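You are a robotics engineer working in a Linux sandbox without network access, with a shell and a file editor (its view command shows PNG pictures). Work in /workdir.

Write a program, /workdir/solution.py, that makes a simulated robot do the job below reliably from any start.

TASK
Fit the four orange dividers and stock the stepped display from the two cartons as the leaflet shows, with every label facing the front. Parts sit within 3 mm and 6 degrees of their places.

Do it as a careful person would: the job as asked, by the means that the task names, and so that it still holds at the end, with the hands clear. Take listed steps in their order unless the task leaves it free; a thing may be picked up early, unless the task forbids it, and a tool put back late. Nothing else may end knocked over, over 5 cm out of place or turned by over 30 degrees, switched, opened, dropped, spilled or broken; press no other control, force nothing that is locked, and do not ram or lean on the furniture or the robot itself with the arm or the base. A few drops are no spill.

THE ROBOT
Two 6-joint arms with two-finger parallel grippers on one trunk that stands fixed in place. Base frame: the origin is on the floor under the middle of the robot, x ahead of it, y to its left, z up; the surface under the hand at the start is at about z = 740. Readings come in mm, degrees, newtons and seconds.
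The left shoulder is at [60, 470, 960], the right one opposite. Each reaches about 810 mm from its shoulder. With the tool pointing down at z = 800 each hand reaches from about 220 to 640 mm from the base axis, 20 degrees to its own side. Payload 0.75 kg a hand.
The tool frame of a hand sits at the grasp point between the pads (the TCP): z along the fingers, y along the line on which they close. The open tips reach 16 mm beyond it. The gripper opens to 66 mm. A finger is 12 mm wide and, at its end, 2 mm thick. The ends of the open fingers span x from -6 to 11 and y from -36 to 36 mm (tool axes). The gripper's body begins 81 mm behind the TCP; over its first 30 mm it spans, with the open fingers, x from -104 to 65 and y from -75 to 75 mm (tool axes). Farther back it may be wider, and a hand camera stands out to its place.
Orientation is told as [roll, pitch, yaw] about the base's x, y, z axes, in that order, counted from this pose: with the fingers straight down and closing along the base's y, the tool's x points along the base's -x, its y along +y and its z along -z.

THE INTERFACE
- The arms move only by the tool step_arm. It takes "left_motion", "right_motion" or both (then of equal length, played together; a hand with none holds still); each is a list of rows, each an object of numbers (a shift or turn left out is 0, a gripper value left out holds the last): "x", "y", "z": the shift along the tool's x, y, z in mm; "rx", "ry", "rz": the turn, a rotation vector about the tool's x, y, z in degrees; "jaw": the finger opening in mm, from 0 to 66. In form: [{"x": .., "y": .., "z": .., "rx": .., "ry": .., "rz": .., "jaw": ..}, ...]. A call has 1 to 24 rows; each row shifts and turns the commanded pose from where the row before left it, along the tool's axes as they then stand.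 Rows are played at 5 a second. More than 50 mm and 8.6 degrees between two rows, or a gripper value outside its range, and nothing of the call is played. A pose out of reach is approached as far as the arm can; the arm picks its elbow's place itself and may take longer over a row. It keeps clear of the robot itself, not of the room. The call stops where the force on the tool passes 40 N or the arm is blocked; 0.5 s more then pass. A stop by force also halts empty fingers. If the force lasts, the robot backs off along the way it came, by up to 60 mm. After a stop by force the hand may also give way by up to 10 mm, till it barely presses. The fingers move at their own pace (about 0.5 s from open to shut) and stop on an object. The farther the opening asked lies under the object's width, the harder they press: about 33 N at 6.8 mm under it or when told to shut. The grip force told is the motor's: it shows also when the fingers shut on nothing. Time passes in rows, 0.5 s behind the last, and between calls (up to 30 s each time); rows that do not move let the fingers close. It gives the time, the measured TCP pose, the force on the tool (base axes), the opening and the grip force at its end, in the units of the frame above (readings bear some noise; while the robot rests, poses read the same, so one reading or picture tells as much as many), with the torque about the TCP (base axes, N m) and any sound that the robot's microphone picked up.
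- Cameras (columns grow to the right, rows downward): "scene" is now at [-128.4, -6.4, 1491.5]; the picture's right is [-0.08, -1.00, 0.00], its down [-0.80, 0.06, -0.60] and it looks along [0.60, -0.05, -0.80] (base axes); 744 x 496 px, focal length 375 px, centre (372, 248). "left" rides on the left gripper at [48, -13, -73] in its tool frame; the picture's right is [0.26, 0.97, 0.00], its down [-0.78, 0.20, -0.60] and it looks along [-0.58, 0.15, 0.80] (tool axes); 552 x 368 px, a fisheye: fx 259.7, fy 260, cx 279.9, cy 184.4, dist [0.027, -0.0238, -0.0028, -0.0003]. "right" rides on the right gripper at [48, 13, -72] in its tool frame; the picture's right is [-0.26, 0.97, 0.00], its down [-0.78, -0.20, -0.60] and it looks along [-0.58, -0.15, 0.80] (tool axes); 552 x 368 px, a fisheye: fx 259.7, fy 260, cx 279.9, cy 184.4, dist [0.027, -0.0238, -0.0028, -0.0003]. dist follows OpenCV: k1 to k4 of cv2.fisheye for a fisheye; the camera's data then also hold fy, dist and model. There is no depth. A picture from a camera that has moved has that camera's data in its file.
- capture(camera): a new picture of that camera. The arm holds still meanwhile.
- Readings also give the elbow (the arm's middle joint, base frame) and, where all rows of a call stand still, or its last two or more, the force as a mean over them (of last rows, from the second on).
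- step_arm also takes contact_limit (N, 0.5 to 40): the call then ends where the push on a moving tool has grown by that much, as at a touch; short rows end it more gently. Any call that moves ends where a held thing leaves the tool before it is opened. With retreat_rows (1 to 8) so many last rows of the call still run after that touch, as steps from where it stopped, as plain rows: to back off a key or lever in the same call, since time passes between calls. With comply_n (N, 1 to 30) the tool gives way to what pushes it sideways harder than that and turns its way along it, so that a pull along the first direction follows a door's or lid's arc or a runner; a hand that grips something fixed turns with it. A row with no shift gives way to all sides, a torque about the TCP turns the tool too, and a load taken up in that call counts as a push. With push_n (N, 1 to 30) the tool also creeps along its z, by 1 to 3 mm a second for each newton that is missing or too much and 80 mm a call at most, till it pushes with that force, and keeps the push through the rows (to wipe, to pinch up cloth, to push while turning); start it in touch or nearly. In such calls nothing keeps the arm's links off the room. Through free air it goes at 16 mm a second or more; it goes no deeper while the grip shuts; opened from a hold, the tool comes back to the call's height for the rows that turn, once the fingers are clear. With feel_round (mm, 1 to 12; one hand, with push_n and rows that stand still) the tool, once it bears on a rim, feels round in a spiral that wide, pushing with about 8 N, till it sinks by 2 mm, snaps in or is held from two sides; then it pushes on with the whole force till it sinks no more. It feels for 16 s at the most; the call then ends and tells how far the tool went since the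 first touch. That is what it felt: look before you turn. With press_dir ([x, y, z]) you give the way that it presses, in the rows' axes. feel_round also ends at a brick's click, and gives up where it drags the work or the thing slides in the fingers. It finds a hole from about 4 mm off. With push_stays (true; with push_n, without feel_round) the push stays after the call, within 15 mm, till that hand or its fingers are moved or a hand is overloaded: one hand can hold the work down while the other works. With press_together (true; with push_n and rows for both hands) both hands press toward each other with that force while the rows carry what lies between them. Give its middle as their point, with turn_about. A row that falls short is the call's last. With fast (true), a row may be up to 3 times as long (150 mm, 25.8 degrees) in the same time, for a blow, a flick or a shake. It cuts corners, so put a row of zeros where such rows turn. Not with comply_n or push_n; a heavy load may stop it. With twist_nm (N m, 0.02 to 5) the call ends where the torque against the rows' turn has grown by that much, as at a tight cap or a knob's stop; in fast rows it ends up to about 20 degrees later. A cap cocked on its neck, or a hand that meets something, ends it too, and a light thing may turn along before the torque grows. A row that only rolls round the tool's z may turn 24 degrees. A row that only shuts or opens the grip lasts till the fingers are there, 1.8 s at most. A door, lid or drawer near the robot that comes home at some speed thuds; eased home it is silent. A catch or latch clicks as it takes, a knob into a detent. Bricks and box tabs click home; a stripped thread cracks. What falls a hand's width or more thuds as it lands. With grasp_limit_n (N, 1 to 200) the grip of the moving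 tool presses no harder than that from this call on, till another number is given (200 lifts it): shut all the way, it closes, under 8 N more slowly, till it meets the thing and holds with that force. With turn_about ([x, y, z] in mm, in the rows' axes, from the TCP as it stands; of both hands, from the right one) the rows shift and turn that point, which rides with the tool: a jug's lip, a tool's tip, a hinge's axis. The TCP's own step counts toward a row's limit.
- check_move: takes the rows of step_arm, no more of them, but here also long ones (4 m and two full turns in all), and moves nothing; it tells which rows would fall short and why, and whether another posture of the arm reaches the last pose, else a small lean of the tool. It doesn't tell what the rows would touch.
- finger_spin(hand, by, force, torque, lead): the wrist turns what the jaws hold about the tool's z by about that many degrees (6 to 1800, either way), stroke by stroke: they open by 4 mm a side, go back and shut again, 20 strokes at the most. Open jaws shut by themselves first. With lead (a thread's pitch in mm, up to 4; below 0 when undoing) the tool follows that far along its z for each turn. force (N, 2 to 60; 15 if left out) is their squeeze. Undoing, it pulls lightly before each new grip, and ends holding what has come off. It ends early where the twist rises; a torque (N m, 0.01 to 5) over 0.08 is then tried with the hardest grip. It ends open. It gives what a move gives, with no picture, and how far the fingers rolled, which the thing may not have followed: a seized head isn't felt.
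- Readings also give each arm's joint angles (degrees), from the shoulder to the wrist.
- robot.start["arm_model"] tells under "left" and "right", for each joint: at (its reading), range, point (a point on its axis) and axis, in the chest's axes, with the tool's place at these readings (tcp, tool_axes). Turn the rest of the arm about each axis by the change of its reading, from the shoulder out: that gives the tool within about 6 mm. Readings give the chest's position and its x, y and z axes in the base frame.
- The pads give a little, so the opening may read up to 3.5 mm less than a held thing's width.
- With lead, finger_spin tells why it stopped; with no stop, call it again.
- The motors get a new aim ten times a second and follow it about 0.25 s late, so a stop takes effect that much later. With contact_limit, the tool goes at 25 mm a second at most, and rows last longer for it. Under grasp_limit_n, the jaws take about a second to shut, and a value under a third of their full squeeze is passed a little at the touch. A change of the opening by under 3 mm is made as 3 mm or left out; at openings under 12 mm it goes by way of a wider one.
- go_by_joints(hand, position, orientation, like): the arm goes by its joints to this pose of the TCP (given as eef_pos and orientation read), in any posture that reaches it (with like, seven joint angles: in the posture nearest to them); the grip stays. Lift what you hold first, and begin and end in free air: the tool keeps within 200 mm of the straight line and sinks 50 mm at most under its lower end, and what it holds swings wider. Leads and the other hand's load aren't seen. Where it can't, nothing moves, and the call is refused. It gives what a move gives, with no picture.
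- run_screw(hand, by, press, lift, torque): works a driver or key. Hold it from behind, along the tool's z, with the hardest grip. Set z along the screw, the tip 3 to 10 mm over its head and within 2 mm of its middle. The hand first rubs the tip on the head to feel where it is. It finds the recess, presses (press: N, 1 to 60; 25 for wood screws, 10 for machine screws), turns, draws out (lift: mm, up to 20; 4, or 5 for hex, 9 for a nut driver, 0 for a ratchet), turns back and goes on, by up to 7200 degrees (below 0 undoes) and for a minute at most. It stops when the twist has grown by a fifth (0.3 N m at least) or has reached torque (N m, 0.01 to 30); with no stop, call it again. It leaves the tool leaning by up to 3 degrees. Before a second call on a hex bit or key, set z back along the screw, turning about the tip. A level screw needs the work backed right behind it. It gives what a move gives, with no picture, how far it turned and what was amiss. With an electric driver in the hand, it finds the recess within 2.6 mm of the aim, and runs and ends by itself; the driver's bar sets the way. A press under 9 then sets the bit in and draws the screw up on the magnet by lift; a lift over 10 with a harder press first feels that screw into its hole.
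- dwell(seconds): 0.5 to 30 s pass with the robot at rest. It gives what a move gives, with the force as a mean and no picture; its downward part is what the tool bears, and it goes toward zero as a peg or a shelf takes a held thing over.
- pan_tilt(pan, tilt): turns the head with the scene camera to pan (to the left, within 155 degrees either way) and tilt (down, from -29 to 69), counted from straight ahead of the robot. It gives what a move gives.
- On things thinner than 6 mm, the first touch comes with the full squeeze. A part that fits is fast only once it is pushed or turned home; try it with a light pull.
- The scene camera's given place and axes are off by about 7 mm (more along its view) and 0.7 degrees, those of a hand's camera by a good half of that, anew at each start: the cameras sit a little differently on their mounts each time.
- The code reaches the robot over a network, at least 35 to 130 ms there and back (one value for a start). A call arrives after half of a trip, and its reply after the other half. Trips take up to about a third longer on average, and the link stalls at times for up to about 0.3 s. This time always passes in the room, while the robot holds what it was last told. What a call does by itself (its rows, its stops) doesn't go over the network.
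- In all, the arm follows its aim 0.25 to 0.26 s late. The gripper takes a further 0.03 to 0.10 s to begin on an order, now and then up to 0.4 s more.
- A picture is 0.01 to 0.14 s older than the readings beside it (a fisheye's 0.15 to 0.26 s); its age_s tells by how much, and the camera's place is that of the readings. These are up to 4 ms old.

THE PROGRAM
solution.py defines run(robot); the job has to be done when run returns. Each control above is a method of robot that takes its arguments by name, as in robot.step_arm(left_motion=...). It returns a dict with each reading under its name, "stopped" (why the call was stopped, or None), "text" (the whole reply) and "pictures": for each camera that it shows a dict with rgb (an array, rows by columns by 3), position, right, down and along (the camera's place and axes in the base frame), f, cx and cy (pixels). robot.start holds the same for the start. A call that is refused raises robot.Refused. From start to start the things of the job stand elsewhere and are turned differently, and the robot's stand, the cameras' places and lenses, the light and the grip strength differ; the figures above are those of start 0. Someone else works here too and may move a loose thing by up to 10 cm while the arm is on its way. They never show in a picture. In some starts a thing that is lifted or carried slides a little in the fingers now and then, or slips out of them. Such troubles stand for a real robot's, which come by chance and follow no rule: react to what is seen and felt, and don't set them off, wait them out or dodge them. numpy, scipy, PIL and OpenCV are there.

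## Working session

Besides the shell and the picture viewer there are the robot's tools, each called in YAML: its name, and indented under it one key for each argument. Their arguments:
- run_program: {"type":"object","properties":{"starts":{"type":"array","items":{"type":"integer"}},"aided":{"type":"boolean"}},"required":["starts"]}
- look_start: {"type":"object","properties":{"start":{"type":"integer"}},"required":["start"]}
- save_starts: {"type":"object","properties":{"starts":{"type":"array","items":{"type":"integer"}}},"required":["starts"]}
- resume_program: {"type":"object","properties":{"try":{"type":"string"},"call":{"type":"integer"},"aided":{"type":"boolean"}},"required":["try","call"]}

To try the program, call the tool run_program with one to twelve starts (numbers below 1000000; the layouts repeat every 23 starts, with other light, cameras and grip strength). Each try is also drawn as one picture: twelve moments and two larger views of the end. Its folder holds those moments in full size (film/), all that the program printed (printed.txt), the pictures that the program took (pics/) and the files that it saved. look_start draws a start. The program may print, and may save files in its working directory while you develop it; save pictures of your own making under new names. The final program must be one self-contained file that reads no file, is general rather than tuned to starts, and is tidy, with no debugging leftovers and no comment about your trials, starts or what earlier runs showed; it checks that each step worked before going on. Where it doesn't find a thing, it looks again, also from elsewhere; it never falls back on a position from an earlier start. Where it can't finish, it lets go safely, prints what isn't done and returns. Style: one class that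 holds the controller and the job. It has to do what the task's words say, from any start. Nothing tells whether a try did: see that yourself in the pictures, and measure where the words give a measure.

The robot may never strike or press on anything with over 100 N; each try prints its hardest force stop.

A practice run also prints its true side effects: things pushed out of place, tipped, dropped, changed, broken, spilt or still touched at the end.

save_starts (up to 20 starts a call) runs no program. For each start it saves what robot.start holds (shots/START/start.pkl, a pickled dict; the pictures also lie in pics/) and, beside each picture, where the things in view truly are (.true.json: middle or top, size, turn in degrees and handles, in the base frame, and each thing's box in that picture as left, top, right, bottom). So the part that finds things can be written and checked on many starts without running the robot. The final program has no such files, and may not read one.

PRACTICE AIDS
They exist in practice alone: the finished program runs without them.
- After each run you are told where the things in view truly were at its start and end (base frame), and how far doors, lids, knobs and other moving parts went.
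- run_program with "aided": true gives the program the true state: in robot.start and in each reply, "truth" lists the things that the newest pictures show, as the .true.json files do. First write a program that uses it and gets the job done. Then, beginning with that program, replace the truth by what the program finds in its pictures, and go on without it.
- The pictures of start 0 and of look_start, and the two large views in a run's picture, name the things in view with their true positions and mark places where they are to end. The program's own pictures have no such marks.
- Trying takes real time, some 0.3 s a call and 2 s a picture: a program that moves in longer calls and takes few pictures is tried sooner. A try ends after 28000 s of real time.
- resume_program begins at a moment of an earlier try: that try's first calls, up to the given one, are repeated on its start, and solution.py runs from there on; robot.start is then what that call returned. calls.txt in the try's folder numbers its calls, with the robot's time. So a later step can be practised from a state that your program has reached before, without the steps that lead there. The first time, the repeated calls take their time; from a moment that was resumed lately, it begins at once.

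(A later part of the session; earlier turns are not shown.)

```bash
cd /workdir/w; cat p5_arm.py; cat mock.py
```

```text
# ------------------------------------------------------------------ the arms

SIDES = {'left': 1, 'right': -1}
LINKS = ((0, 0, 0), (0, 0, 0), (60, 0, 300), (0, 0, 200), (0, 0, 100), (0, 0, 70), (0, 0, 129.8))
AXES = np.array([Z, Y, Y, Z, Y, Z, Z])
UPPER_ARM, FOREARM, HAND = np.hypot(60, 300), 300.0, 199.8
CRANK = np.degrees(np.arctan2(60, 300))
# Weight (N) and its centre for the link behind each joint.
WEIGHTS = np.array([0, 9.8, 7.4, 0, 1.2, 5.9])
CENTRES = np.array([(0, 0, 0, 1), (20, 0, 200, 1), (0, 0, 130, 1), (0, 0, 0, 1), (0, 0, 50, 1), (-15, 0, 30, 1)])
COMMAND_RANGE = ((-170, -90, 14, -170, 7, -172), (170, 69.9, 160, 170, 124, 172))


def shoulder(hand):
    return np.array([60.0, 470 * SIDES[hand], 960])


def chain(hand, joints):
    """The frames behind the six joints, and last that of the tool."""
    frames = [pose(shoulder(hand))]
    for link, axis, angle in zip(LINKS, AXES, [*joints, 0]):
        frames.append(frames[-1] @ pose(link, axis * angle))
    return np.array(frames[1:])


def loads(frames, carried=0.0):
    """The torque (N m) that the weight of the arm and of what it carries puts on each joint."""
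    centres = np.einsum('jab,jb->ja', frames[:6, :3], CENTRES)
    levers = (np.triu(WEIGHTS * np.ones((6, 1)))[..., None] * (centres - frames[:6, None, :3, 3])).sum(1)
    levers += carried * (frames[6, :3, 3] - frames[:6, :3, 3])
    axes = np.einsum('jab,jb->ja', frames[:6, :3, :3], AXES[:6])
    return (levers[:, 0] * axes[:, 1] - levers[:, 1] * axes[:, 0]) / 1000


def wrist_of(tool):
    return tool[..., :3, 3] - HAND * tool[..., :3, 2]


def joints_for(hand, tool):
    """Joint angles for one tool pose or many; the arm is straight where it can't reach."""
    x, y, z = np.moveaxis(wrist_of(tool) - shoulder(hand), -1, 0)
    waist = np.arctan2(y, x)
    stretch = (x * x + y * y + z * z - UPPER_ARM ** 2 - FOREARM ** 2) / (2 * UPPER_ARM * FOREARM)
    elbow = np.arccos(np.clip(stretch, -1, 1))
    upper = np.arctan2(np.hypot(x, y), z) - np.arctan2(FOREARM * np.sin(elbow), UPPER_ARM + FOREARM * np.cos(elbow))
    out = np.stack([np.cos(waist), np.sin(waist), 0 * waist], -1)
    along = out * np.sin(upper + elbow)[..., None] + Z * np.cos(upper + elbow)[..., None]
    across = np.cross(Z, out)
    m = np.stack([np.cross(across, along), across, along], -2) @ tool[..., :3, :3]
    angles = [waist, upper, elbow, np.arctan2(m[..., 1, 2], m[..., 0, 2]),
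              np.arccos(np.clip(m[..., 2, 2], -1, 1)), np.arctan2(m[..., 2, 1], -m[..., 2, 0])]
    return np.degrees(np.stack(angles, -1)) + [0, -CRANK, CRANK, 0, 0, 0]


def tool_pose(place, azimuth, pitch, roll=0.0):
    """Fingers down, leant forward by pitch and sideways by roll, then turned to the azimuth."""
    return pose(place, Z * azimuth) @ pose(turn=X * roll) @ pose(turn=Y * (180 - pitch))


def pulled_in(hand, tool):
    """The tool pose moved level toward the shoulder as far as the arm's reach asks."""
    arm = wrist_of(tool) - shoulder(hand)
    room = np.sqrt(max(590 ** 2 - arm[2] ** 2, 1)) - max(0, -0.2 * arm[2])
    return shifted(tool, -unit(arm * [1, 1, 0]) * max(0, norm(arm[:2]) - room))


def raised(hand, tool, height):
    """The tool pose higher up, and nearer to the shoulder where the arm would else have to stretch."""
    arm = wrist_of(tool) - shoulder(hand)
    room = np.sqrt(max(max(norm(arm), 590) ** 2 - (arm[2] + height) ** 2, 1))
    return shifted(tool, Z * height - unit(arm * [1, 1, 0]) * max(0, norm(arm[:2]) - room))


def shoulder_load(joints, carried):
    """What loads gives for the shoulder, nearly, for many postures at once."""
    _, upper, elbow, roll, wrist, _ = np.moveaxis(np.radians(joints), -1, 0)
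    fore = upper + elbow
    hand = np.sin(fore) * np.cos(wrist) + np.cos(fore) * np.sin(wrist) * np.cos(roll)
    return ((6.31 + 0.3 * carried) * np.sin(upper) + (1.07 + 0.06 * carried) * np.cos(upper)
            + (3.09 + 0.3 * carried) * np.sin(fore) + (0.65 + 0.2 * carried) * hand)


def strain(joints, carried=0.0):
    """A cost that grows toward the joints' limits, the straight elbow and wrist, and all that the shoulder can lift."""
    room = np.minimum(joints - [-120, -50, 21, -135, 13, -160], [120, 69.3, 150, 135, 120, 160] - joints)
    effort = 4 * np.maximum(shoulder_load(joints, carried) - 10.3, 0) ** 2
    return np.where(room.min(-1) > 0, np.exp(-np.abs(room) / [5, 4, 8, 25, 10, 15]).sum(-1) + effort, np.inf)


def sag(torques):
    """The joints stick: at rest each lies within a band about its aim. This is the middle of that band."""
    return np.array([0, -0.8, -0.5, 0, -0.2, 0]) + torques * [0, 0.18, 0.18, 0.6, 1.0, 0]


def drag(torques):
    """Half the width of the band within which each joint sticks."""
    return np.array([0.13, 0.2, 0.4, 0.25, 0.15, 0.25]) + np.abs(torques) * [0, 0.095, 0, 0.3, 0.4, 0]


def skin(xs, ys, zs, spacing=13):
    """Points on the faces of a block."""
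    points = block(*(np.linspace(low, high, int((high - low) / spacing) + 2) for low, high in (xs, ys, zs)))
    return points[(np.isin(points[:, 0], xs)) | np.isin(points[:, 1], ys) | np.isin(points[:, 2], zs)]


HAND_SKIN = np.vstack([skin((-20, 23), (-75, 75), (-103, -80), 10), skin((23, 65), (-24, 24), (-92, -68), 10),
                       skin((-104, -30), (-25, 25), (-138, -100)), skin((-38, 38), (-38, 38), (-220, -103), 20)])
ARM_SKIN = skin((-35, 35), (-35, 35), (60, 300), 35)
FINGER_SKIN = FINGERS[1].edge[::3]


def arm_points(frames, jaw):
    finger = FINGER_SKIN + Y * jaw / 2
    hand = np.vstack([finger, finger * [1, -1, 1], HAND_SKIN])
    return np.vstack([carry(frames[-1], hand), carry(frames[2], ARM_SKIN)])


def cheapest_way(costs):
    """The nodes from the first to the second along the cheapest edges; None if there is no way."""
    total, before = dijkstra(np.where(np.isfinite(costs), costs, 0), indices=0, return_predecessors=True)
    way = [1]
    while np.isfinite(total[1]) and way[-1]:
        way.append(before[way[-1]])
    return way[::-1] if np.isfinite(total[1]) else None
# runs the job's logic on an ideal robot with ideal sight: mock.py "layouts"
from dry import *
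import dev, dry
dev.sticker_side=lambda *a:1
class Bot:
    class Refused(Exception): pass
    def __init__(s,start): s.start=start; s.cmd={h:read_pose(start,h) for h in SIDES}; s.jaw={h:66. for h in SIDES}; s.n=0; s.rng=np.random.default_rng(0); s.want=None
    def reply(s):
        out=dict(stopped=None,text='')
        for h in SIDES:
            q=joints_for(h,s.cmd[h]); tq=loads(chain(h,q)); T=chain(h,q+sag(tq)-drag(tq)*s.job.arms[h].way+s.rng.normal(0,.06,6))[-1]
            out.update({h+'_eef_pos':T[:3,3],h+'_orientation':Rotation.from_matrix(T[:3,:3]*[-1,1,-1]).as_euler('xyz',degrees=True),h+'_grip_width':s.jaw[h],h+'_joint angles':[0]*7,h+'_wrist_force':[0,0,0]})
        return out
    def step_arm(s,**k):
        s.n+=1
        for h in SIDES:
            for r in k.get(h+'_motion',[]):
                assert np.all(np.isfinite(list(r.values())))
                s.cmd[h]=s.cmd[h]@pose([r.get(c,0) for c in 'xyz'],[r.get(c,0) for c in('rx','ry','rz')])
                if 'jaw' in r: s.jaw[h]=r['jaw'] or (s.want.width-1.5 if 'grasp_limit_n' in k else 0)
        return s.reply()
class Ideal(Stocker):
    def trace(s,tag,*a):
        if tag=='leg': l=a[0]; g=l.grasp.tool; s.out.append('%s:%s%d%s'%(l.thing.shape.name[:3],l.hand[0],np.degrees(np.arccos(np.clip(-(l.thing.pose@g)[2,2],-1,1))).round(),'' if l.last else '>'))
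    def look(s,hand,thing,span,any_heading=False):  thing.known=True; thing.pose=s.stances(thing)[0]; return Record(label=1,match=1,view=None)
    def watch_load(s,hand): t=s.arms[hand].held; t.pose=s.tool(hand)@t.in_hand; t.portrait=t.shape
    def survey(s,close=True):
        for t in s.all:
            if t not in s.things: s.things.append(t)
    def swinging_room(s,*a): h=super().swinging_room(*a); s.out[-1]+='^%d'%h*(h>LIFT); return h
    def pick(s,hand,thing,grasp): s.robot.want=grasp; return super().pick(hand,thing,grasp)
def ideal(n):
    w=world(n); r=Bot(w.robot.start); s=r.job=Ideal(r); s.display.pose=w.display.pose; s.things=w.things; s.all=list(w.things); s.out=[]; s.list_places(); return s
def play(s,n=''):
    t0=time.time(); s.work()
    for h in SIDES: s.let_go(h)
    print(n,' '.join(s.out),'| open',len(s.open_places()),'calls',s.robot.n,'%.0fs'%(time.time()-t0),flush=True)
if __name__=='__main__':
    for n in eval(sys.argv[1]): play(ideal(n),n)
```

```bash
cd /workdir/w; cat p8_job.py
```

```text
    # -------------------------------------------------------------- looking at a thing

    def on_display(self, thing):
        spot = carry(inverse(self.display.pose), thing.pose[:3, 3])
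        return np.all((DISPLAY.low < spot)[:2] & (spot < DISPLAY.high)[:2])

    def surroundings(self, thing):
        """What may hide a standing thing; the slots of the rest are not known exactly enough to tell what they hide."""
        if thing.shape is not DIVIDER or self.on_display(thing):
            return self.obstacles(thing)
        on_table = pose((*thing.pose[:2, 3], self.display.pose[2, 3]), Z * heading(thing.pose))
        return self.obstacles(thing) + [Record(shape=COLLAR, pose=on_table)]

    def stances(self, thing):
        """The poses in which to look for a thing; a divider may rest on the rim of its slot or lean in its mouth."""
        for place in self.places:
            slot = self.display.pose @ place.pose
            if thing.shape is place.shape is DIVIDER and norm(slot[:3, 3] - thing.pose[:3, 3]) < 25:
                tilts = ((0, 0, 0), (3, 6, -11), (-3, 6, 11), (0, 12, 0))
                return [slot @ pose((x, 0, z), Y * tilt) for x, z, tilt in tilts] + [leaning(slot, 18)]
        return [thing.pose]

    def look(self, hand, thing, span, any_heading=False):
        """Finds a thing in a new picture; gives the fit, or None if it is not where it was thought to be."""
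        view = self.snap(hand)
        shelved = self.on_display(thing)
        if shelved:
            self.register(view, self.obstacles())
        rise = 0.4 if shelved and thing.shape.labels else 2.5
        scenery = self.surroundings(thing)
        trials = [locate(view, Record(shape=thing.shape, pose=stance), scenery, span, rise, any_heading)
                  for stance in self.stances(thing)]
        found = max(trials, key=lambda trial: trial.match)
        least_label, least_match = (0.85, 1.5 - found.label) if thing.shape is BOX else (0.65, 0.43)
        unmoved = thing.known and norm(found.pose[:2, 3] - thing.pose[:2, 3]) < 2
        if found.label < least_label and found.match < least_match - 0.1 * unmoved:
            return None
        if any_heading:
            thing.known = found.label > 0.6 or thing.shape is DIVIDER
        two_faced = thing.shape is DIVIDER or thing.shape is CAN and any_heading
        away = X if thing.shape is DIVIDER else found.pose[:3, 3] - shoulder(hand)
        thing.pose, found.view = turned(found.pose, 180 * (two_faced and found.pose[:3, 0] @ away < 0)), view
        return found

    def viewpoints(self, thing):
        """Hands and poses from which to see a thing, each with its cost and the spots that it sees; their normals."""
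        form, scenery = thing.shape, self.obstacles()
        sides = ring(np.arange(0, 360, 15), 1, 1)
        spots = np.array([(*side * form.high[:2], form.high[2] * share)
                          for side in sides for share in (0.2, 0.35, 0.5)])
        normals = np.repeat(np.c_[sides, np.zeros(len(sides))], 3, 0)
        if form is BOX:
            spots[::3, 2], normals[::3] = form.high[2], Z
        elif form is DIVIDER:
            spots[:, 2], normals = spots[:, 2] + 20, np.sign(normals.round(3)) * Y
        spots, normals = carry(thing.pose, spots), normals @ thing.pose[:3, :3].T
        middle, out = carry(thing.pose, form.middle), []
        for hand, mount in MOUNTS.items():
            for azimuth, pitch, distance in spread(range(-100, 101, 20), (-10, 0, 12, 28, 44), (150, 185, 220)):
                tool = tool_pose((0, 0, 0), azimuth, pitch)
                eye = middle - distance * (tool @ mount)[:3, 2]
                tool = shifted(tool, eye - (tool @ mount)[:3, 3])
                cost = (self.strain(hand, tool) / 4 + distance / 300 + max(0, pitch - 12) / 25
                        + 0.2 * self.arms[hand].parked)
                if np.isfinite(cost):
                    facing = (normals * unit(eye - spots)).sum(1) > 0.35
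                    clear = cast(eye, unit(spots - eye), scenery)[0] > norm(spots - eye) - 8
                    out.append(Record(hand=hand, tool=tool, cost=cost, sees=facing & clear))
        return out, normals

    def inspect(self, thing, span=15):
        """Looks at a thing from above and from several sides, till its place and its front are known.

        A bottle's label that does not show is taken to be on the side that could not be seen.
        """
        options, normals = self.viewpoints(thing)
        interest, labels, side = 1 - 0.6 * normals[:, 0], [], thing.known or thing.shape is not CAN
        for turn in range(5):
            options.sort(key=lambda option: option.cost - 1.5 * (option.sees @ interest / 20) ** 0.5)
            while options and self.clearance(options[0].hand, joints_for(options[0].hand, options[0].tool),
                                             OPEN, self.obstacles()) < 16:
                options.pop(0)
            if not options or turn == 3 and not labels:
                break
            best = options.pop(0)
            self.visit(best.hand, best.tool, OPEN)
            if found := self.look(best.hand, thing, 7 if labels else span + 7 * turn, any_heading=not thing.known):
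                labels.append(found.label)
                if thing.known and not side:
                    side = sticker_side(found.view, thing, self.obstacles(thing))
                    thing.pose = turned(thing.pose, 180 * (side < 0))
                if thing.known and side and (max(labels) > 0.5 or thing.shape not in ROUND):
                    return
            interest = interest * np.where(best.sees, 0.15, 1)
        if not labels:
            self.missed.append(thing)
            raise Trouble(f'the {thing.shape.name} is not where it was')
        if thing.shape in FALLEN:
            hidden = not thing.known and max(labels) < 0.5 and interest @ normals @ thing.pose[:3, 0] > 0
            thing.pose, thing.known = turned(thing.pose, 180 * hidden), max(labels) > 0.5

    def watch_load(self, hand):
        """Sees how the held thing sits in the fingers, against a portrait that is taken while it still stands."""
        if not self.grips(hand):
            raise Trouble(f'the {hand} hand has lost its load')
        thing, view = self.arms[hand].held, self.snap(hand)
        thing.pose, scenery = view.tool @ thing.in_hand, self.obstacles(thing)
        if self.on_display(thing):
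            self.register(view, scenery + [thing])
        if thing.portrait is None:
            spreads = (0.1, 0.5, 0.1, 1, 0.05, 1 if thing.shape is DIVIDER else 0.1)
            thing.pose = fit_held(view, thing.shape, thing.pose, carry(view.tool, thing.grasp.contact), scenery,
                                  (0.1, 1, 1, 4, 0.05, 2) if thing.shape is BOX else spreads, (9, 6, 6, 4, 3, 3)).pose
            thing.portrait = portrait(view, thing, scenery)
        else:
            thing.pose = view.pose @ inverse(thing.camera) @ thing.in_hand
            thing.pose = locate_held(view, thing, scenery).pose
        thing.camera, thing.in_hand = inverse(view.tool) @ view.pose, inverse(view.tool) @ thing.pose

    # -------------------------------------------------------------- planning

    def stations(self, thing):
        """Poses at which a thing can be set down and taken anew: on the free table, or for a divider in its rest."""
        if thing.shape is DIVIDER:
            rests = [other for other in self.things if other.shape is REST]
            slots = [thing.pose @ pose(Y * REST_PITCH * count) for count in (-3, -2, -1, 1, 2, 3)]
            return [slot for slot in slots if gaps(carry(slot, X * [[-25], [25]]), rests).max() < 12
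                    and gaps(carry(slot, DIVIDER.middle[None]), self.obstacles(thing, *rests))[0] > 15]
        spots = [(x, y, self.display.pose[2, 3]) for x in (300, 350, 400) for y in range(-300, 301, 75)]
        others = [self.display] + [other for other in self.things if other is not thing]
        spots = [spot for spot in spots if gaps(spot + Z[None] * 10, others, 200)[0] > 45 + norm(thing.shape.high[:2])]
        return [pose(spot, Z * turn) for spot in spots for turn in range(-180, 180, 20)]

    def in_the_way(self, thing, frame):
        """The goods and dividers that a thing would overlap at this pose."""
        points = carry(frame, np.vstack([thing.shape.edge, thing.shape.edge / 2 + thing.shape.middle / 2]))
        return [other for other in self.obstacles(thing) if other.shape in GOODS and gaps(points, [other]).min() < -3]

    def lying_on(self, thing):
        above = self.in_the_way(thing, shifted(thing.pose, 10 * Z))
        return [other for other in above if other.pose[2, 3] > thing.pose[2, 3] + 20]

    def room(self, hand, thing, tool, grasp, jaw):
        """The least gap between the hand and other things as it comes to a thing or leaves it."""
        poses = np.array([tool, backed(tool, grasp, STAND_OFF / 2), backed(tool, grasp), shifted(tool, Z * LIFT / 2)])
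        return min(self.clearance(hand, joints, jaw, self.obstacles(thing)) for joints in joints_for(hand, poses))

    def opening(self, hand, thing, tool, grasp):
        """The opening that keeps the fingers farthest from both the thing and its neighbours."""
        jaws = np.minimum(grasp.width + np.array([10, 14, 18, 24]), OPEN)
        return max(jaws, key=lambda jaw: min((jaw - grasp.width) / 2,
                                             self.room(hand, thing, tool, grasp, jaw) + jaw / 100))

    def plan(self, thing, goal, direct=True):
        """The first leg of the cheapest way to take a thing to its goal, directly or by a station on the table.

        A fallen bottle is stood up on any station first.
        """
        form, stations = thing.shape, self.stations(thing)
        if self.lying_on(thing) or direct and not form.upright and self.in_the_way(thing, goal):
            return None
        goals = [station @ inverse(form.own) for station in stations] if form.upright else [goal]
        frames, split = np.array([thing.pose] + goals + stations), 1 + len(goals)
        options = [(hand, grasp) for hand in SIDES for grasp in form.grasps]
        costs = np.full((len(frames), len(options)), np.inf)
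        for rows in (slice(split), slice(split, None)):
            for hand, columns in zip(SIDES, np.split(np.arange(len(options)), 2)):
                useful = np.isfinite(costs[:split, columns]).any(0) | (rows.stop == split)
                strains = self.strain(hand, frames[rows, None, None] @ form.tools[useful], form.weight)
                own_costs = np.array([grasp.cost / 2 for grasp in form.grasps])[useful]
                costs[rows, columns[useful]] = strains @ (1, 0.25, 0.25) + own_costs
        useful = np.flatnonzero(np.isfinite(costs[:split]).any(0))
        options, costs, checked = [options[k] for k in useful], costs[:, useful], set()
        while options and goals:
            first, second = costs[0] + costs, costs[1:split].min(0) + costs
            remainder = np.r_[np.inf, np.full(len(goals), 0 if direct else np.inf), second[split:].min(1) + 1.5]
            totals = first.min(1) + remainder
            best = totals.argmin()
            if not np.isfinite(totals[best]):
                break
            there, onward = first[best].argmin(), second[best].argmin()
            fresh = {(0, there), (best, there)}
            if best >= split:
                fresh |= {(best, onward), (1 + costs[1:split, onward].argmin(), onward)}
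            if fresh <= checked:
                hand, grasp = options[there]
                return Record(thing=thing, hand=hand, grasp=grasp, target=frames[best], last=best < split,
                              cost=totals[best])
            for row, column in fresh - checked:
                hand, grasp = options[column]
                gap = self.room(hand, thing, frames[row] @ grasp.tool, grasp, grasp.width + 11)
                costs[row, column] += np.inf if gap < 0.5 else max(0, 11 - gap) ** 2 / 35 + 3 * max(0, 3 - gap)
            checked |= fresh
        return None

    def plan_leaning(self, thing, slot):
        """The plan with the least lean that brings a divider well within reach of a far slot."""
        for roll in range(6, 22, 2):
            if self.plan(thing, leaning(slot, roll - 1)):
                return self.plan(thing, leaning(slot, roll))
        return None

    # -------------------------------------------------------------- taking and setting down

    def pick(self, hand, thing, grasp):
        """Looks at a thing once more from close by, grips it and checks the grip."""
        arm, form = self.arms[hand], thing.shape
        tool = thing.pose @ grasp.tool
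        self.visit(hand, backed(tool, grasp), self.opening(hand, thing, tool, grasp))
        if not self.look(hand, thing, 7):
            raise Trouble(f'the {form.name} is not where it was')
        tool = thing.pose @ grasp.tool
        if joints_for(hand, tool)[1] - self.errors[OWN[hand]][1] > COMMAND_RANGE[1][1] + 0.5:
            raise Trouble(f'the {form.name} is out of reach')
        self.glide(hand, backed(tool, grasp, 0.6 * STAND_OFF), stride=7)
        for again in range(4):
            self.glide(hand, backed(tool, grasp, 8), tool, stride=5 if again else 8)
            miss = difference(self.tool(hand), tool)[:3] @ tool[:3, :3]
            self.trace('reach', miss.round(1))  # DEV
            if np.all(np.abs(miss) < (2.5, 1.5, 2.5)):
                break
        if norm(miss) > 8:
            raise Trouble(f'the fingers do not get round the {form.name}')
        self.send(hand, [], 0, rest=7, grasp_limit_n=form.squeeze)
        if abs(arm.jaw - grasp.width + 1.5) > (6 if grasp.width > 10 else 2.2):
            raise Trouble(f'the fingers closed to {arm.jaw} mm on the {form.name}')
        here = self.tool(hand)
        arm.held, thing.in_hand = thing, inverse(here) @ thing.pose
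        thing.in_hand[1, 3] -= carry(thing.in_hand @ grasp.tool, grasp.contact)[1]
        thing.grasp, thing.origin, thing.portrait = grasp, thing.pose, None
        self.watch_load(hand)

    def holding(self, hand, grasp, target):
        """The tool pose that sets the held thing on the target: upright, or leaning if the hand needs the room."""
        thing, planned = self.arms[hand].held, target @ grasp.tool
        exact, jaw = target @ inverse(thing.in_hand), self.arms[hand].jaw + 10
        wanted = min(self.room(hand, thing, planned, grasp, jaw) - 2, 6)
        for share in (0, 0.25, 0.5, 0.75, 1):
            tool = nudged(exact, np.r_[0, 0, 0, share * difference(exact, planned)[3:]], target[:3, 3])
            tool[2, 3] += foot(thing.shape, target)[2] - foot(thing.shape, tool @ thing.in_hand)[2]
            if np.isfinite(self.strain(hand, tool)) and self.room(hand, thing, tool, grasp, jaw) > wanted:
                break
        return tool

    def miss(self, hand, target):
        """How far the foot of the held thing is from the target."""
        thing = self.arms[hand].held
< truncated lines 249-346 >
            miss = self.miss(hand, target)
            self.trace('hop', miss.round(1), difference(self.tool(hand), tool)[3:].round(1))  # DEV
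            if -miss[2] < SLOT_DEPTH - 3 or hop >= 2 and abs(miss @ target[:3, 1]) < 2:
                sways = (0,) if hop < 2 else (0, 4, -5, 0)
                self.glide(hand, *(shifted(tool, offset / 2 + sway * target[:3, 0] - Z * 4) for sway in sways),
                           stride=4, rest=3, free=False)
                self.trace('seat', self.miss(hand, target).round(1))  # DEV
                if self.miss(hand, target)[2] > -4:
                    return True
            offset[:2] = np.clip(offset + 0.5 * miss, -4, 4)[:2]
        return False

    def settled(self, thing):
        """A divider's pose moved along its slot toward the lower end, if the other end rests on the slot's rim."""
        slope = thing.pose[2, 0]
        return shifted(thing.pose, -7 * np.sign(slope) * (abs(slope) > 0.06) * thing.pose[:3, 0] * [1, 1, 0])

    def shove(self, hand, grasp, target):
        """Slides the held divider along its slot to the target, and lets it drop in."""
        tool = target @ inverse(self.arms[hand].held.in_hand)
        if norm(difference(self.tool(hand), tool)) > 3:
            self.glide(hand, tool, stride=3, free=False)
        self.release(hand, grasp, target)

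    def lean_in(self, hand, grasp, target):
        """Sets a divider leaning into the mouth of a far slot, and rights it with one finger so that it drops in."""
        arm, inward = self.arms[hand], -SIDES[hand]
        for _ in range(6):
            self.hover(hand, grasp, shifted(target, Z * 6), 0.8)
            self.glide(hand, shifted(self.tool(hand), -8 * Z), stride=3, rest=3, free=False)
            self.watch_load(hand)
            self.trace('dip', self.miss(hand, target).round(1), arm.held.pose[2, :2])  # DEV
            if self.miss(hand, target)[2] > -2 and abs(arm.held.pose[2, 0]) < 0.05:
                break
        else:
            raise Trouble('the divider misses its slot')
        slot = self.stances(arm.held)[0]
        tools = np.array([slot @ tool_pose((-18, inward, 38), inward * azimuth, 60) @ pose((0, inward * 7, -FINGERTIP))
                          for azimuth in range(8, 36, 2)])
        tool = tools[np.isfinite(self.strain(hand, tools)).argmax()]
        self.send(hand, [], 14, rest=2)
        arm.held.pose, arm.held = slot, None
        self.glide(hand, tool, stride=3, free=False)
        self.glide(hand, backed(tool, grasp), rest=3)

    def tip_back(self, hand, grasp, swing):
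        """Draws a divider that has swung nose down over the back tier's lip, which turns it back in the fingers."""
        thing, strokes = self.arms[hand].held, []
        pivot = carry(inverse(thing.in_hand), grasp.contact)
        for y in (-170, -90, -47, -5, 70, 120, 170):
            lip = self.display.pose @ pose((BACK_LIP[0], y, BACK_LIP[1]))
            frames = [lip @ pose(turn=Y * angle) @ pose(-24 * X) for angle in np.linspace(swing, 0, 8)]
            tools = np.array([pose(carry(frame, pivot), (lip @ grasp.tool)[:3, :3]) @ pose(-grasp.contact)
                              for frame in frames])
            gap = min(self.clearance(hand, joints, 4, self.obstacles(thing)) for joints in joints_for(hand, tools))
            if gap > 5 and not self.in_the_way(thing, frames[-1]):
                strokes.append((self.strain(hand, tools).max(), y, tools, frames[-1]))
        if not strokes or not np.isfinite(min(strokes)[0]):
            raise Trouble('the divider has swung round in the fingers')
        tools, level = min(strokes)[2:]
        self.visit(hand, pulled_in(hand, shifted(tools[0], 25 * X + 30 * Z)))
        self.glide(hand, shifted(tools[0], 25 * X + 2 * Z), *tools, shifted(tools[-1], -3 * Z), stride=4, free=False)
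        thing.in_hand = inverse(tools[-1]) @ level

    def release(self, hand, grasp, target):
        """Opens the fingers and backs away; a bottle that was picked up lying stands from now on."""
        arm = self.arms[hand]
        thing, here = arm.held, self.tool(hand)
        left_at = here @ thing.in_hand
        if lean(target) > 45:
            left_at, target = left_at @ thing.shape.own, target @ thing.shape.own
            thing.shape, thing.known = thing.shape.upright, False
        thing.pose = pose((*left_at[:2, 3], target[2, 3]), Z * heading(left_at))
        self.send(hand, [], self.opening(hand, thing, here, grasp), rest=3)
        arm.held = None
        self.glide(hand, backed(here, grasp), rest=3)

    def roll_out(self, thing):
        """Rolls a fallen bottle away from the robot's base with the shut fingers: from behind, or else by its top."""
        middle, radius, strokes = carry(thing.pose, thing.shape.middle), thing.shape.high[2] / 2, []
        for behind, height, cost in ((radius + 9, -0.1 * radius, 0), (0.4 * radius, 0.6 * radius, 2)):
            for hand in SIDES:
                for azimuth, slant in spread(range(-180, 180, 30), (5, 15, 25)):
                    tool = pose(middle + (-behind, 0, height), Y * slant) @ tool_pose(FINGERTIP * Z, azimuth, 0)
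                    tools = np.array([tool @ pose(-55 * Z), tool, shifted(tool, X * (290 - middle[0] + behind))])
                    gap = min(self.clearance(hand, joints, 0, self.obstacles(thing))
                              for joints in joints_for(hand, tools))
                    if gap > 2 and np.isfinite(effort := self.strain(hand, tools).max()):
                        strokes.append(Record(hand=hand, tools=tools, cost=cost + effort + slant / 25 - min(gap, 5)))
        if strokes:
            stroke = min(strokes, key=lambda stroke: stroke.cost)
            self.trace('roll', stroke.hand, stroke.tools[1], stroke.cost, len(strokes))  # DEV
            self.visit(stroke.hand, stroke.tools[0], 0)
            self.things.remove(thing)
            self.glide(stroke.hand, *stroke.tools[1:], stroke.tools[2] @ pose(-60 * Z), stride=4, free=False)
            raise Trouble(f'the {thing.shape.name} lay against the base')

    # -------------------------------------------------------------- the job

    def is_home(self, thing, place, tolerance):
        """Whether a thing is within so many mm and twice as many degrees of a place, or a divider in its slot."""
        off = difference(self.display.pose @ place.pose, thing.pose)
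        if thing.shape is DIVIDER:
            straight = abs(thing.pose[2, 0]) < 0.06 and abs(thing.pose[1, 0]) < 0.1
            return straight and norm(off[:2]) < 3.5 and abs(off[2]) < 2.5
        straight = thing.shape is place.shape and abs(off[5]) < 2 * tolerance
        return straight and norm(off[:2]) < tolerance and abs(off[2]) < 3

    def choose(self, place):
        """Gives the place one of the free things of its kind, so that the others can reach their places too."""
        places = [other for other in self.places if other.shape is place.shape and other.thing is None]
        taken = [other.thing for other in self.places]
        free = [thing for thing in self.things if thing.shape.name == place.shape.name and thing not in taken]
        if not free:
            raise Trouble(f'no {place.shape.name} is in sight')
        costs = np.zeros((len(places), len(free)))
        for row, column in np.ndindex(costs.shape if len(free) > 1 else (0, 0)):
            goal = self.display.pose @ places[row].pose
            leg = self.plan(free[column], goal)
            cost = 0 if norm(free[column].pose[:3, 3] - goal[:3, 3]) < 25 else 5 + (leg.cost if leg else 30)
            costs[row, column] = 1.5 * cost - 200 if places[row] is place else cost
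        pairs = dict(zip(*linear_sum_assignment(costs)))
        place.thing = free[pairs[places.index(place)]]

    def make_room(self, thing, goal):
        """Plans to set aside what takes up a thing's goal, lies on the thing or keeps the hand from it."""
        near = [other for other in self.obstacles(thing) if other.shape in GOODS and not other.home
                and norm(other.pose[:2, 3] - thing.pose[:2, 3]) < 150]
        near.sort(key=lambda other: other.pose[0, 3] / 2 + norm(other.pose[:2, 3] - thing.pose[:2, 3])
                  - other.shape.high[2])
        for other in self.in_the_way(thing, goal) + self.lying_on(thing) + near:
            place = next(place for place in self.places[::-1]
                         if place.shape.name == other.shape.name and place.thing in (None, other))
            other.home = False
            if not other.known:
                self.inspect(other)
            if leg := self.plan(other, self.display.pose @ place.pose, direct=False):
                return leg
        raise Trouble(f'the {thing.shape.name} cannot be brought to its place')

    def fill(self, place):
        """Brings a thing to the place, and takes it up again till it is seen to stand there exactly."""
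        if place.thing is None:
            self.choose(place)
        thing, correction, misses = place.thing, np.zeros(6), 0
        if thing.shape.upright and thing.pose[0, 3] - BASE.shape.high[0] < 75 * abs(thing.pose[1, 0]):
            self.roll_out(thing)
        for _ in range(10):
            if not thing.known:
                self.inspect(thing)
            if self.is_home(thing, place, min(1.2 + 0.2 * misses, 2.3)):
                thing.home = True
                return
            goal = self.display.pose @ place.pose
            off = difference(thing.pose, goal)
            close = thing.shape is not DIVIDER and norm(off) < 10
            caught = thing.shape is DIVIDER and abs(thing.pose[2, 0]) > 0.06 and norm(off[:3]) < 15
            leg = caught and misses < 3 and self.plan(thing, self.settled(thing))
            leg = leg or self.plan(thing, nudged(goal, correction))
            far = not leg and thing.shape is DIVIDER and self.plan_leaning(thing, goal)
            leg = leg or far or self.make_room(thing, goal)
            self.trace('leg', leg)  # DEV
            self.pick(leg.hand, leg.thing, leg.grasp)
            if leg.thing.shape is not DIVIDER:
                self.put(leg.hand, leg.grasp, leg.target, 0.7 if leg.last else 6)
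            else:
                (self.lean_in if far and leg.last else self.insert)(leg.hand, leg.grasp, leg.target)
            if leg.last:
                self.inspect(thing, 7)
                correction += close * np.clip(difference(thing.pose, goal), -3, 3) * [0.4, 0.4, 0, 0, 0, 0.4]
                misses += 1
        raise Trouble(f'the {place.shape.name} does not stay in its place')

    def list_places(self):
        """The places in the leaflet's order, and within each of its steps the farthest first."""
        def distance(place):
            return min(norm((self.display.pose @ place.pose)[:2, 3] - shoulder(hand)[:2]) for hand in SIDES)

        steps = [[Record(shape=form, pose=pose(spot), thing=None, troubles=0) for form, *spot in step]
                 for step in STEPS]
        self.places = [place for step in steps for place in sorted(step, key=distance, reverse=True)]

    def open_places(self):
        return [place for place in self.places if not (place.thing and place.thing.home)]

    def recheck(self):
        """Looks once more at everything in the display."""
        for place in self.places:
            if place.thing and place.thing.home:
                place.thing.home = False
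                self.inspect(place.thing, 7)
                place.thing.home = place.thing.known and self.is_home(place.thing, place, 2.6)

    def grips(self, hand):
        """Whether the thing that the hand took is still between its fingers."""
        arm = self.arms[hand]
        return arm.held and arm.jaw > (0.6 * arm.held.grasp.width if arm.held.shape is not DIVIDER else SHUT)

    def let_go(self, hand):
        """Puts what the hand still holds back, or else on the table, and takes the hand clear."""
        arm = self.arms[hand]
        thing = arm.held
        for attempt in range(4):
            with suppress(Trouble):
                if self.grips(hand):
                    self.send(hand, [], rest=8)
                if self.grips(hand):
                    spare = sorted(self.stations(thing), key=lambda spot: self.strain(hand, spot @ thing.grasp.tool))
                    self.glide(hand, raised(hand, self.tool(hand), 25), free=False)
                    set_down = self.insert if thing.shape is DIVIDER else self.put
                    set_down(hand, thing.grasp, spare[0] if spare and attempt else thing.origin)
        if arm.held and arm.jaw > SHUT:
            with suppress(Trouble):
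                self.send(hand, [shifted(arm.aim, -Z * depth) for depth in range(10, 250, 10)], contact_limit=8)
        if not arm.parked:
            if arm.held:
                self.things.remove(thing)
            here, arm.held = self.tool(hand), None
            self.send(hand, [], min(max(arm.jaw + 12, 30), OPEN), rest=3)
            if self.clearance(hand, self.joints(hand), arm.jaw, self.obstacles()) < 40:
                with suppress(Trouble):
                    self.glide(hand, raised(hand, here @ pose(-20 * Z), 30), free=False)
        self.park(hand)

    def work(self):
        """Fills the places in their order; after any trouble it frees the hands and surveys the table anew."""
        checked = fresh = False
        for _ in range(90):
            waiting = [place for place in self.open_places() if place.troubles < 10]
            if not waiting and checked:
                return
            try:
                if not fresh:
                    for hand in SIDES:
                        self.let_go(hand)
                    self.survey()
                    fresh = True
                if waiting:
                    checked = False
                    self.fill(waiting[0])
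                else:
                    self.recheck()
                    checked = True
            except (Trouble, ValueError) as trouble:
                print(f'Looking again: {trouble}.')
                fresh = False
                for place in waiting[:1]:
                    place.troubles += 1

    def run(self):
        """Does the job; whatever happens, it ends by freeing the hands and telling what is not done."""
        try:
            self.find_display()
            self.survey(close=False)
            for hand in SIDES:
                self.calibrate(hand)
            self.list_places()
            self.work()
        except Exception as trouble:
            print(f'Giving up: {trouble}.')
        for hand in SIDES:
            try:
                self.let_go(hand)
            except Trouble as trouble:
                print(f'The {hand} hand may not be clear: {trouble}.')
        if not self.places:
            print('Not done: the dividers and all of the goods.')
        for place in self.open_places():
            print(f'Not done: the {place.shape.name} at {place.pose[:2, 3]} in the display.')
```

```bash
cd /workdir/w; cat rec.py e9.py e12.py; cat p1_geom.py | head -90; ls ../runs | tail -30; sed -n 275,295p ../runs/035_start939/calls.txt | cut -c1-250
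```

```text
import pickle, time, io, glob, os, traceback
np.set_printoptions(suppress=True, precision=2, linewidth=200)
SHAPES = {k: v for k, v in list(globals().items()) if isinstance(v, Record) and hasattr(v, 'planes')}
SHAPES.update({'L' + v.name: v for v in FALLEN.values()})
class Pk(pickle.Pickler):
    def persistent_id(s, o):
        if isinstance(o, Record):
            for k, v in SHAPES.items():
                if v is o: return k
            if hasattr(o, 'planes'): return 'F1' if o is FINGERS[1] else 'F-1' if o is FINGERS[-1] else 'none'
    def reducer_override(s, o):
        if type(o) is Record: return types_ns, (), vars(o)
        return NotImplemented
from argparse import Namespace as types_ns
class Up(pickle.Unpickler):
    def persistent_load(s, k): return None if k == 'none' else FINGERS[int(k[1:])] if k in ('F1', 'F-1') else SHAPES[k]
    def find_class(s, m, n): return Record if n == 'Namespace' else super().find_class(m, n)
def dumps(o): f = io.BytesIO(); Pk(f).dump(o); return f.getvalue()
def loads_(b): return Up(io.BytesIO(b)).load()
class Rec:
    """records all calls"""
    def __init__(s, robot): s.r = robot; s.start = robot.start; s.Refused = robot.Refused; s.log = [('start', {}, robot.start)]; s.truth = robot.start.get('truth'); s.base = 0; s.seen = {}
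    def __getattr__(s, name):
        def call(**k):
            rep = getattr(s.r, name)(**k); s.log.append((name, k, {**rep, 'pictures': {c: {**p, 'rgb': cv2.imencode('.png', np.asarray(p['rgb']))[1]} for c, p in (rep.get('pictures') or {}).items()}}))
            if rep.get('truth'):
                s.truth = rep['truth']
                if k.get('camera') == 'scene': s.seen = dict(enumerate(s.truth))
            return rep
        return call
    @property
    def n(s): return len(s.log) - 1 + s.base
NAMES = {'shelf divider': DIVIDER, 'divider rest': REST, 'shallow carton': CARTON, 'baby talc bottle': TALC, 'body spray can': CAN, 'blue gel bottle': GEL,
         'mint toothpaste box': BOX, 'cotton swab tub': TUB, 'school glue bottle': GLUE}
def from_truth(tr):
    return [Record(shape=NAMES[t['name']], pose=pose((*t['centre'][:2], t['foot_top_z'][0]), (0, 0, t['yaw'] + 90)), known=False, tilt=t['tilt'], centre=t['centre']) for t in tr if t['name'] in NAMES]
def vs_truth(r, form, frame):
    c = [t for t in from_truth(r.truth or []) if t.shape is (form.upright or form)]
    if not c: return ''
    mid = carry(frame, Z * form.high[2] / 2); t = min(c, key=lambda t: norm(t.centre - mid))
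    return 'true-est %s yaw %.1f tilt %d z0 %d' % ((t.centre - mid).round(1), wrapped(heading(t.pose) - heading(frame), 180 if form is DIVIDER else 360), t.tilt, t.pose[2, 3])
_locate, _held = locate, locate_held
LAST = Record()
def locate(*a):
    f = _locate(*a)
    if getattr(LAST, 'view', None) is not a[0] or f.match > LAST.found.match: LAST.found = f
    LAST.view = a[0]; return f
def locate_held(*a): LAST.found = _held(*a); return LAST.found
class Dev(Stocker):
    looks, states = [], {}
    def state(s): return dumps({k: v for k, v in vars(s).items() if k != 'robot'})
    def mark(s): Dev.states[s.robot.n] = s.state()
    def trace(s, tag, *a):
        if tag == 'leg':
            l = a[0]; g = l.grasp.tool; T = l.target @ g
            a = (l.thing.shape.name, l.hand, 'pitch %.0f az %.0f' % (np.degrees(np.arccos(-g[2, 2])), heading(T @ pose(turn=Y * 180))), g[:3, 3], 'to', l.target[:3, 3].round(), l.last, round(l.cost, 1), 't', round(time.time() - T0))
            print('#%d' % s.robot.n, end=' ')
        else: print('     ', end='')
        print(tag, *a)
    def keep(s, kind, hand, thing, args, before):
        Dev.looks.append(dict(kind=kind, hand=hand, index=s.things.index(thing), args=args, state=before, n=s.robot.n, after=thing.pose))
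    def look(s, hand, thing, span, any_heading=False):
        b = s.state(); ok = super().look(hand, thing, span, any_heading); f = LAST.found; s.keep('look', hand, thing, (span, any_heading), b)
        home = [p for p in s.places if p.thing is thing]; off = difference(s.display.pose @ home[0].pose, thing.pose) if home else [99]
        print('   #%d look %s %s m %.2f l %.2f' % (s.robot.n, thing.shape.name, bool(ok), f.match, f.label), vs_truth(s.robot, thing.shape, f.pose), 'OFF %s' % off[[0, 1, 2, 5]].round(1) if norm(off[:3]) < 20 else '')
        return ok
    def watch_load(s, hand):
        thing = s.arms[hand].held; b = s.state(); old = thing.in_hand; standing = thing.portrait is None; out = super().watch_load(hand); s.keep('held', hand, thing, (standing,), b)
        print('   #%d held jaw %.1f %s moved %s lean %.1f' % (s.robot.n, s.arms[hand].jaw, 'first' if standing else 'm %.2f l %.2f' % (LAST.found.match, LAST.found.label), difference(old @ thing.grasp.tool @ pose(thing.grasp.contact), thing.in_hand @ thing.grasp.tool @ pose(thing.grasp.contact)).round(1), lean(thing.pose)), vs_truth(s.robot, thing.shape, thing.pose))
        return out
    def fill(s, place): s.mark(); return super().fill(place)
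    def survey(s, close=True):
        s.mark(); n = s.robot.n; super().survey(close); tr = from_truth(s.robot.seen.values()); out = []
        for f in s.things:
            c = [norm(t.pose[:2, 3] - f.pose[:2, 3]) for t in tr if t.shape is f.shape]
            if not f.home: out.append('%s %s' % ((f.shape.name or 'box')[:4] + '_L' * bool(f.shape.upright), '%.0f' % min(c) if c else f.pose[:3, 3].round()))
        print('#%d survey' % n, *out)
    def pick(s, *a): s.mark(); return super().pick(*a)
    def put(s, *a): s.mark(); return super().put(*a)
    def insert(s, *a): s.mark(); return super().insert(*a)
    def lean_in(s, *a): s.mark(); return super().lean_in(*a)
T0 = time.time(); SHOW = False
def session(robot, body, resume=None):
    r = Rec(robot); out = sys.stdout; sys.stdout = open('trace.txt', 'w', buffering=1)
    if resume:
        s = Dev.__new__(Dev); s.missed = []; L = pickle.load(open(glob.glob('/workdir/runs/%s*/log.pkl' % resume[0])[0], 'rb')); vars(s).update(loads_(L['states'][resume[1]])); s.robot = r; r.base = resume[1]
    else: s = Dev(r)
    try: body(r, s)
    except Exception: traceback.print_exc(file=sys.stdout)
    finally:
        s.mark(); print('calls', r.n, 'time', round(time.time() - T0)); sys.stdout = out; T = open('trace.txt').readlines()
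        print(''.join(l for l in T if SHOW or l[0] not in ' #')[-2500 - 9000 * SHOW:], 'legs', sum(' leg ' in l for l in T))
        pickle.dump(dict(log=r.log, base=r.base, looks=Dev.looks, states=Dev.states), open('log.pkl', 'wb'))
import sys
def body(r, s):
    if not s.places: s.run()
    else:
        s.work()
        for h in SIDES: s.let_go(h)
        print('open', [p.shape.name for p in s.open_places()])
    r.capture(camera='scene')
def run(robot): session(robot, body, RESUME)
RESUME = None
def body(r, s):
    s.recheck = lambda: None
    s.state = lambda: dumps({k: v for k, v in vars(s).items() if k not in ('robot', 'recheck', 'state')})
    s.work()
    for h in SIDES: s.let_go(h)
    print('open', [p.shape.name for p in s.open_places()])
    r.capture(camera='scene')
def run(robot): session(robot, body, RESUME)
SHOW = False
"""Fits four dividers into a stepped display and stocks it from two cartons, as its leaflet shows.

The head's camera finds the display. Each hand's camera then sights it from several sides, which calibrates that arm.
Things are found by their colours and located by fitting their outlines and labels to the pictures. Each is carried
to its place, by way of the table if it has to be turned or handed over, and watched in the fingers as it is lowered.
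It is then looked at, and taken up again until it stands exactly. After any trouble the table is surveyed anew.

Lengths are in millimetres and angles in degrees. A pose is a 4x4 matrix. A thing is a record of a shape and a pose;
its origin is the middle of its base, and its label faces along its -x.
"""
import base64
from contextlib import suppress
from functools import partial

import cv2
import numpy as np
from scipy.optimize import linear_sum_assignment
from scipy.sparse.csgraph import dijkstra
from scipy.spatial import ConvexHull
from scipy.spatial.transform import Rotation


class Record:
    """A bundle of named values."""

    def __init__(self, **values):
        vars(self).update(values)


class Trouble(Exception):
    """A step did not work out."""


# ------------------------------------------------------------------ poses

X, Y, Z = np.eye(3)


def pose(place=(0, 0, 0), turn=(0, 0, 0)):
    """4x4 pose from a place and a rotation vector or matrix."""
    turn = np.asarray(turn, float)
    out = np.eye(4)
    out[:3, :3] = turn if turn.ndim == 2 else cv2.Rodrigues(np.radians(turn))[0]
    out[:3, 3] = place
    return out


def inverse(frame):
    return pose(-frame[:3, 3] @ frame[:3, :3], frame[:3, :3].T)


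def carry(frame, points):
    return points @ frame[:3, :3].T + frame[:3, 3]


def carry_each(frames, points):
    return points @ frames[:, :3, :3].transpose(0, 2, 1) + frames[:, None, :3, 3]


def shifted(frame, shift):
    return pose(frame[:3, 3] + shift, frame[:3, :3])


def nudged(frame, step, pivot=None):
    """The frame shifted by step[:3] and turned by step[3:] about the pivot, in world axes."""
    pivot = frame[:3, 3] if pivot is None else pivot
    return pose(pivot + step[:3], step[3:]) @ shifted(frame, -pivot)


def difference(start, goal):
    """The step for which nudged(start, step) is the goal."""
    turn = Rotation.from_matrix(goal[:3, :3] @ start[:3, :3].T).as_rotvec(degrees=True)
    return np.concatenate([goal[:3, 3] - start[:3, 3], turn])


def between(start, goal, share):
    return nudged(start, difference(start, goal) * share)


def heading(frame):
    return np.degrees(np.arctan2(frame[1, 0], frame[0, 0]))


def lean(frame):
    return np.degrees(np.arccos(np.clip(frame[2, 2], -1, 1)))


def wrapped(angle, period=360):
    return (angle + period / 2) % period - period / 2

033_start469
034_start690
034_start692
034_start695
034_start696
034_start697
034_start700
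034_start701
034_start702
034_start703
034_start708
034_start710
034_start711
035_start921
035_start923
035_start924
035_start928
035_start929
035_start930
035_start934
035_start935
035_start936
035_start937
035_start939
035_start942
036_start939
037_start939
038_start939
039_start939
040_start939
275 652.5 s step_arm
276 654.2 s step_arm
277 655.0 s step_arm
278 655.1 s capture
279 656.9 s step_arm
280 659.5 s step_arm
281 661.4 s step_arm
282 664.4 s step_arm
283 664.5 s capture
284 668.4 s step_arm
285 670.7 s step_arm
286 670.8 s capture
287 676.1 s step_arm
288 679.7 s step_arm
289 682.9 s step_arm
290 684.5 s step_arm
291 685.6 s step_arm
292 686.6 s step_arm
293 687.6 s step_arm
294 688.9 s step_arm
295 690.0 s step_arm
```

```bash
cd /workdir/w; cat sub.py drift.py; sed -n 1,60p dev.py; cat ../runs/040_start939/printed.txt | tail -30; cat ../runs/039_start939/printed.txt | tail -30
```

```text
def sub(f,a,b):
    s=open(f).read(); assert s.count(a)==1,(f,a,s.count(a)); open(f,'w').write(s.replace(a,b))
def cut(f,a,b,new):
    s=open(f).read(); i=s.index(a); j=s.index(b,i) if b else len(s); open(f,'w').write(s[:i]+new+s[j:])
from dev import *
from scipy.optimize import least_squares
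for run in sys.argv[1:]:
    L=runlog(run); A=aims_of(L); base=L.get('base',0)
    for h in SIDES:
        resets=[n+base for n,(k,a,_) in enumerate(L['log']) if k=='go_by_joints' and a['hand']==h]
        stops=[a.n for a in A if a.hand==h and (a.stopped or 'out of reach' in a.text)]
        for s0 in [0]+resets:
            e=min([n for n in stops+resets if n>s0]+[1e9])
            S=[a for a in A if a.hand==h and s0<a.n<e and len(a.cmd)>3 and np.abs(a.cmd[-1]-a.cmd[-3]).max()<1e-6]
            if len(S)<25: continue
            P=np.array([chain(h,a.cmd[-1])[-1] for a in S]); q=np.array([a.read for a in S]); sg=np.array([sag(loads(chain(h,a.cmd[-1]))) for a in S])
            piv=read_pose(L['log'][0][2],h)[:3,3]
            def res(x): return ((q-sg-joints_for(h,np.array([nudged(p,x,piv) for p in P])))/[.15,1.2,.5,.5,.5,.3]).ravel()
            r=least_squares(res,np.zeros(6),loss='soft_l1')
            low=[i for i,a in enumerate(S) if a.cmd[-1,2]<40]
            print(run[-3:],h,'from',s0,len(S),'offset',r.x.round(2),'rms %.2f -> %.2f'%(res(np.zeros(6)).std(),r.fun.std()),'elbow err near straight %.1f'%np.mean([q[i,2]-S[i].cmd[-1,2] for i in low] or [np.nan]))
import sys, pickle, glob, json, os, time
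exec(compile(''.join(open(_f).read() for _f in sorted(glob.glob(os.path.dirname(os.path.abspath(__file__))+'/p[1-8]_*.py'))),'/workdir/solution.py','exec'))
np.set_printoptions(suppress=True, precision=2, linewidth=170)
def loadpic(f):
    f=f[:-4] if f.endswith('.png') else f
    d=json.load(open(f+'.json')); d['rgb']=cv2.imread(f+'.png')[:,:,::-1].copy(); return d
def save(n,im): cv2.imwrite(n,np.ascontiguousarray(im[...,::-1]))
def show(view,things,others=None,sc=2,g=.7,flip=True,roi=None):
    im=np.clip(view.image/np.percentile(view.image[...,1],97)*.9,0,1)**g*255
    im=cv2.resize(im.astype(np.uint8),None,fx=sc,fy=sc,interpolation=cv2.INTER_CUBIC)
    for t in things:
        m=outline(view,t,[o for o in (things if others is None else others) if o is not t]); px=project(view,carry(t.pose,t.shape.edge[m.index]))
        if not len(px): continue
        off,ok=find_edges(view,px,m,2)
        for u,k in zip(px,ok): cv2.circle(im,tuple((((u+.5)*sc-.5)*16).round().astype(int).tolist()),12,(0,255,0) if k else (255,0,0),-1,cv2.LINE_AA,4)
    if roi is not None: im=im[int(roi[1]*sc):int(roi[3]*sc),int(roi[0]*sc):int(roi[2]*sc)]
    return np.ascontiguousarray(im[::-1,::-1]) if flip and view.dist is not None else im
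def grid(ims,cols):
    H=max(i.shape[0] for i in ims); W=max(i.shape[1] for i in ims)
    ims=[cv2.copyMakeBorder(i,0,H-i.shape[0],0,W-i.shape[1],0) for i in ims]
    while len(ims)%cols: ims.append(np.zeros_like(ims[0]))
    return np.vstack([np.hstack(ims[i:i+cols]) for i in range(0,len(ims),cols)])
def edge_ids(form):
    """for each edge sample: the two corner indices (global) and the share between them"""
    out=np.zeros((len(form.edge),3)); base=0
    for k,(c,_) in enumerate(form.parts):
        for i in np.flatnonzero(form.owner==k):
            d=c-form.edge[i]; u=unit(form.along[i]); t=d@u; on=norm(d-t[:,None]*u)<1e-4
            a=np.flatnonzero(on&(t<0)); b=np.flatnonzero(on&(t>0)); a=a[t[a].argmax()]; b=b[t[b].argmin()]
            out[i]=base+a,base+b,-t[a]/(t[b]-t[a])
        base+=len(c)
    return out[:,0].astype(int),out[:,1].astype(int),out[:,2]
def param_rates(make,p,form):
    """d(edge sample)/d(param): (n,3,k)"""
    a,b,t=edge_ids(form); C=form.corners; out=[]
    for k in range(len(p)):
        q=np.array(p,float); q[k]+=.01; D=(np.vstack([x[0] for x in make(q)])-C)/.01; out.append(D[a]*(1-t[:,None])+D[b]*t[:,None])
    return np.stack(out,-1)
def ori2R(o): return Rotation.from_euler('xyz', o, degrees=True).as_matrix() @ np.diag([-1.,1,-1])
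def read_pose(rep,h): return pose(rep[h+'_eef_pos'],ori2R(rep[h+'_orientation']))
def truth_pose(t): return pose((*t['centre'][:2],t['foot_top_z'][0]),(0,0,t['yaw']+90))
def T_(shape,p,**k): return Record(shape=shape,pose=p,guess=p,**k)
class Fake:
    Refused=KeyError
    def __init__(s,start): s.start=start
def restore(run):
    L=pickle.load(open(glob.glob(f'../runs/{run}*/log.pkl')[0],'rb')); s=Stocker(Fake(L['log'][0][2]))
    for f in glob.glob(f'../runs/{run}*/recal.pkl'): L.update(pickle.load(open(f,'rb')))
    s.errors,s.sightings,s.display_guess=L['errors'],L['sightings'],L['guess']; s.display.pose=L['display']
    def snap(n):
        s.note([r for k,_,r in L['log'][:n] if k!='capture'][-1]); s.robot.capture=lambda camera:L['log'][n][2]
        c=L['log'][n][1]['camera']
        return make_view(L['log'][n][2]['pictures'][c]) if c=='scene' else s.snap(c)
    L['caps']=[n for n,(k,a,_) in enumerate(L['log']) if k=='capture']
    return s,L,snap

def wire(im,view,T,parts,sc,col=(255,0,0)):
    for c in parts:
        f=shape([(c,BLACK)],1.5); px=project(view,carry(T,f.edge))
        for u in px: cv2.circle(im,tuple((((u+.5)*sc-.5)*16).round().astype(int).tolist()),8,col,-1,cv2.LINE_AA,4)
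['time: 682.9', 'left_eef_pos: [663.5, 85.1, 959.1]', 'left_orientation: [7.7, -43.3, -23.0]', 'left_wrist_force: [21.3, -14.9, 4.2]', 'left_mean force: [21.55, -15.16, 3.49]', 'left_wrist_torque: [-0.06, -0.1, -0.03]', 'left_grip_width: 66.0', 'left_finger_force: 0.0', 'left_joint angles: [37.3, 67.1, 0.0, 7.1, -19.0, 66.1, 18.8]', 'left_elbow: [297.9, 289.0, 1022.1]', "left joints allow a turn about the tool's z of: [210.0, -140.0]"] None
['time: 664.4', 'left_eef_pos: [564.0, 129.4, 958.6]', 'left_orientation: [0.9, -10.2, -41.4]', 'left_wrist_force: [-2.1, 2.2, 0.7]', 'left_mean force: [-2.34, 2.17, -0.07]', 'left_wrist_torque: [-0.14, -0.06, -0.03]', 'left_grip_width: 66.0', 'left_finger_force: 0.0', 'left_joint angles: [33.9, 57.8, 0.0, 15.5, 0.4, 96.5, -7.4]', 'left_elbow: [296.9, 311.0, 1069.1]', "left joints allow a turn about the tool's z of: [160.0, -180.0]"] None
```

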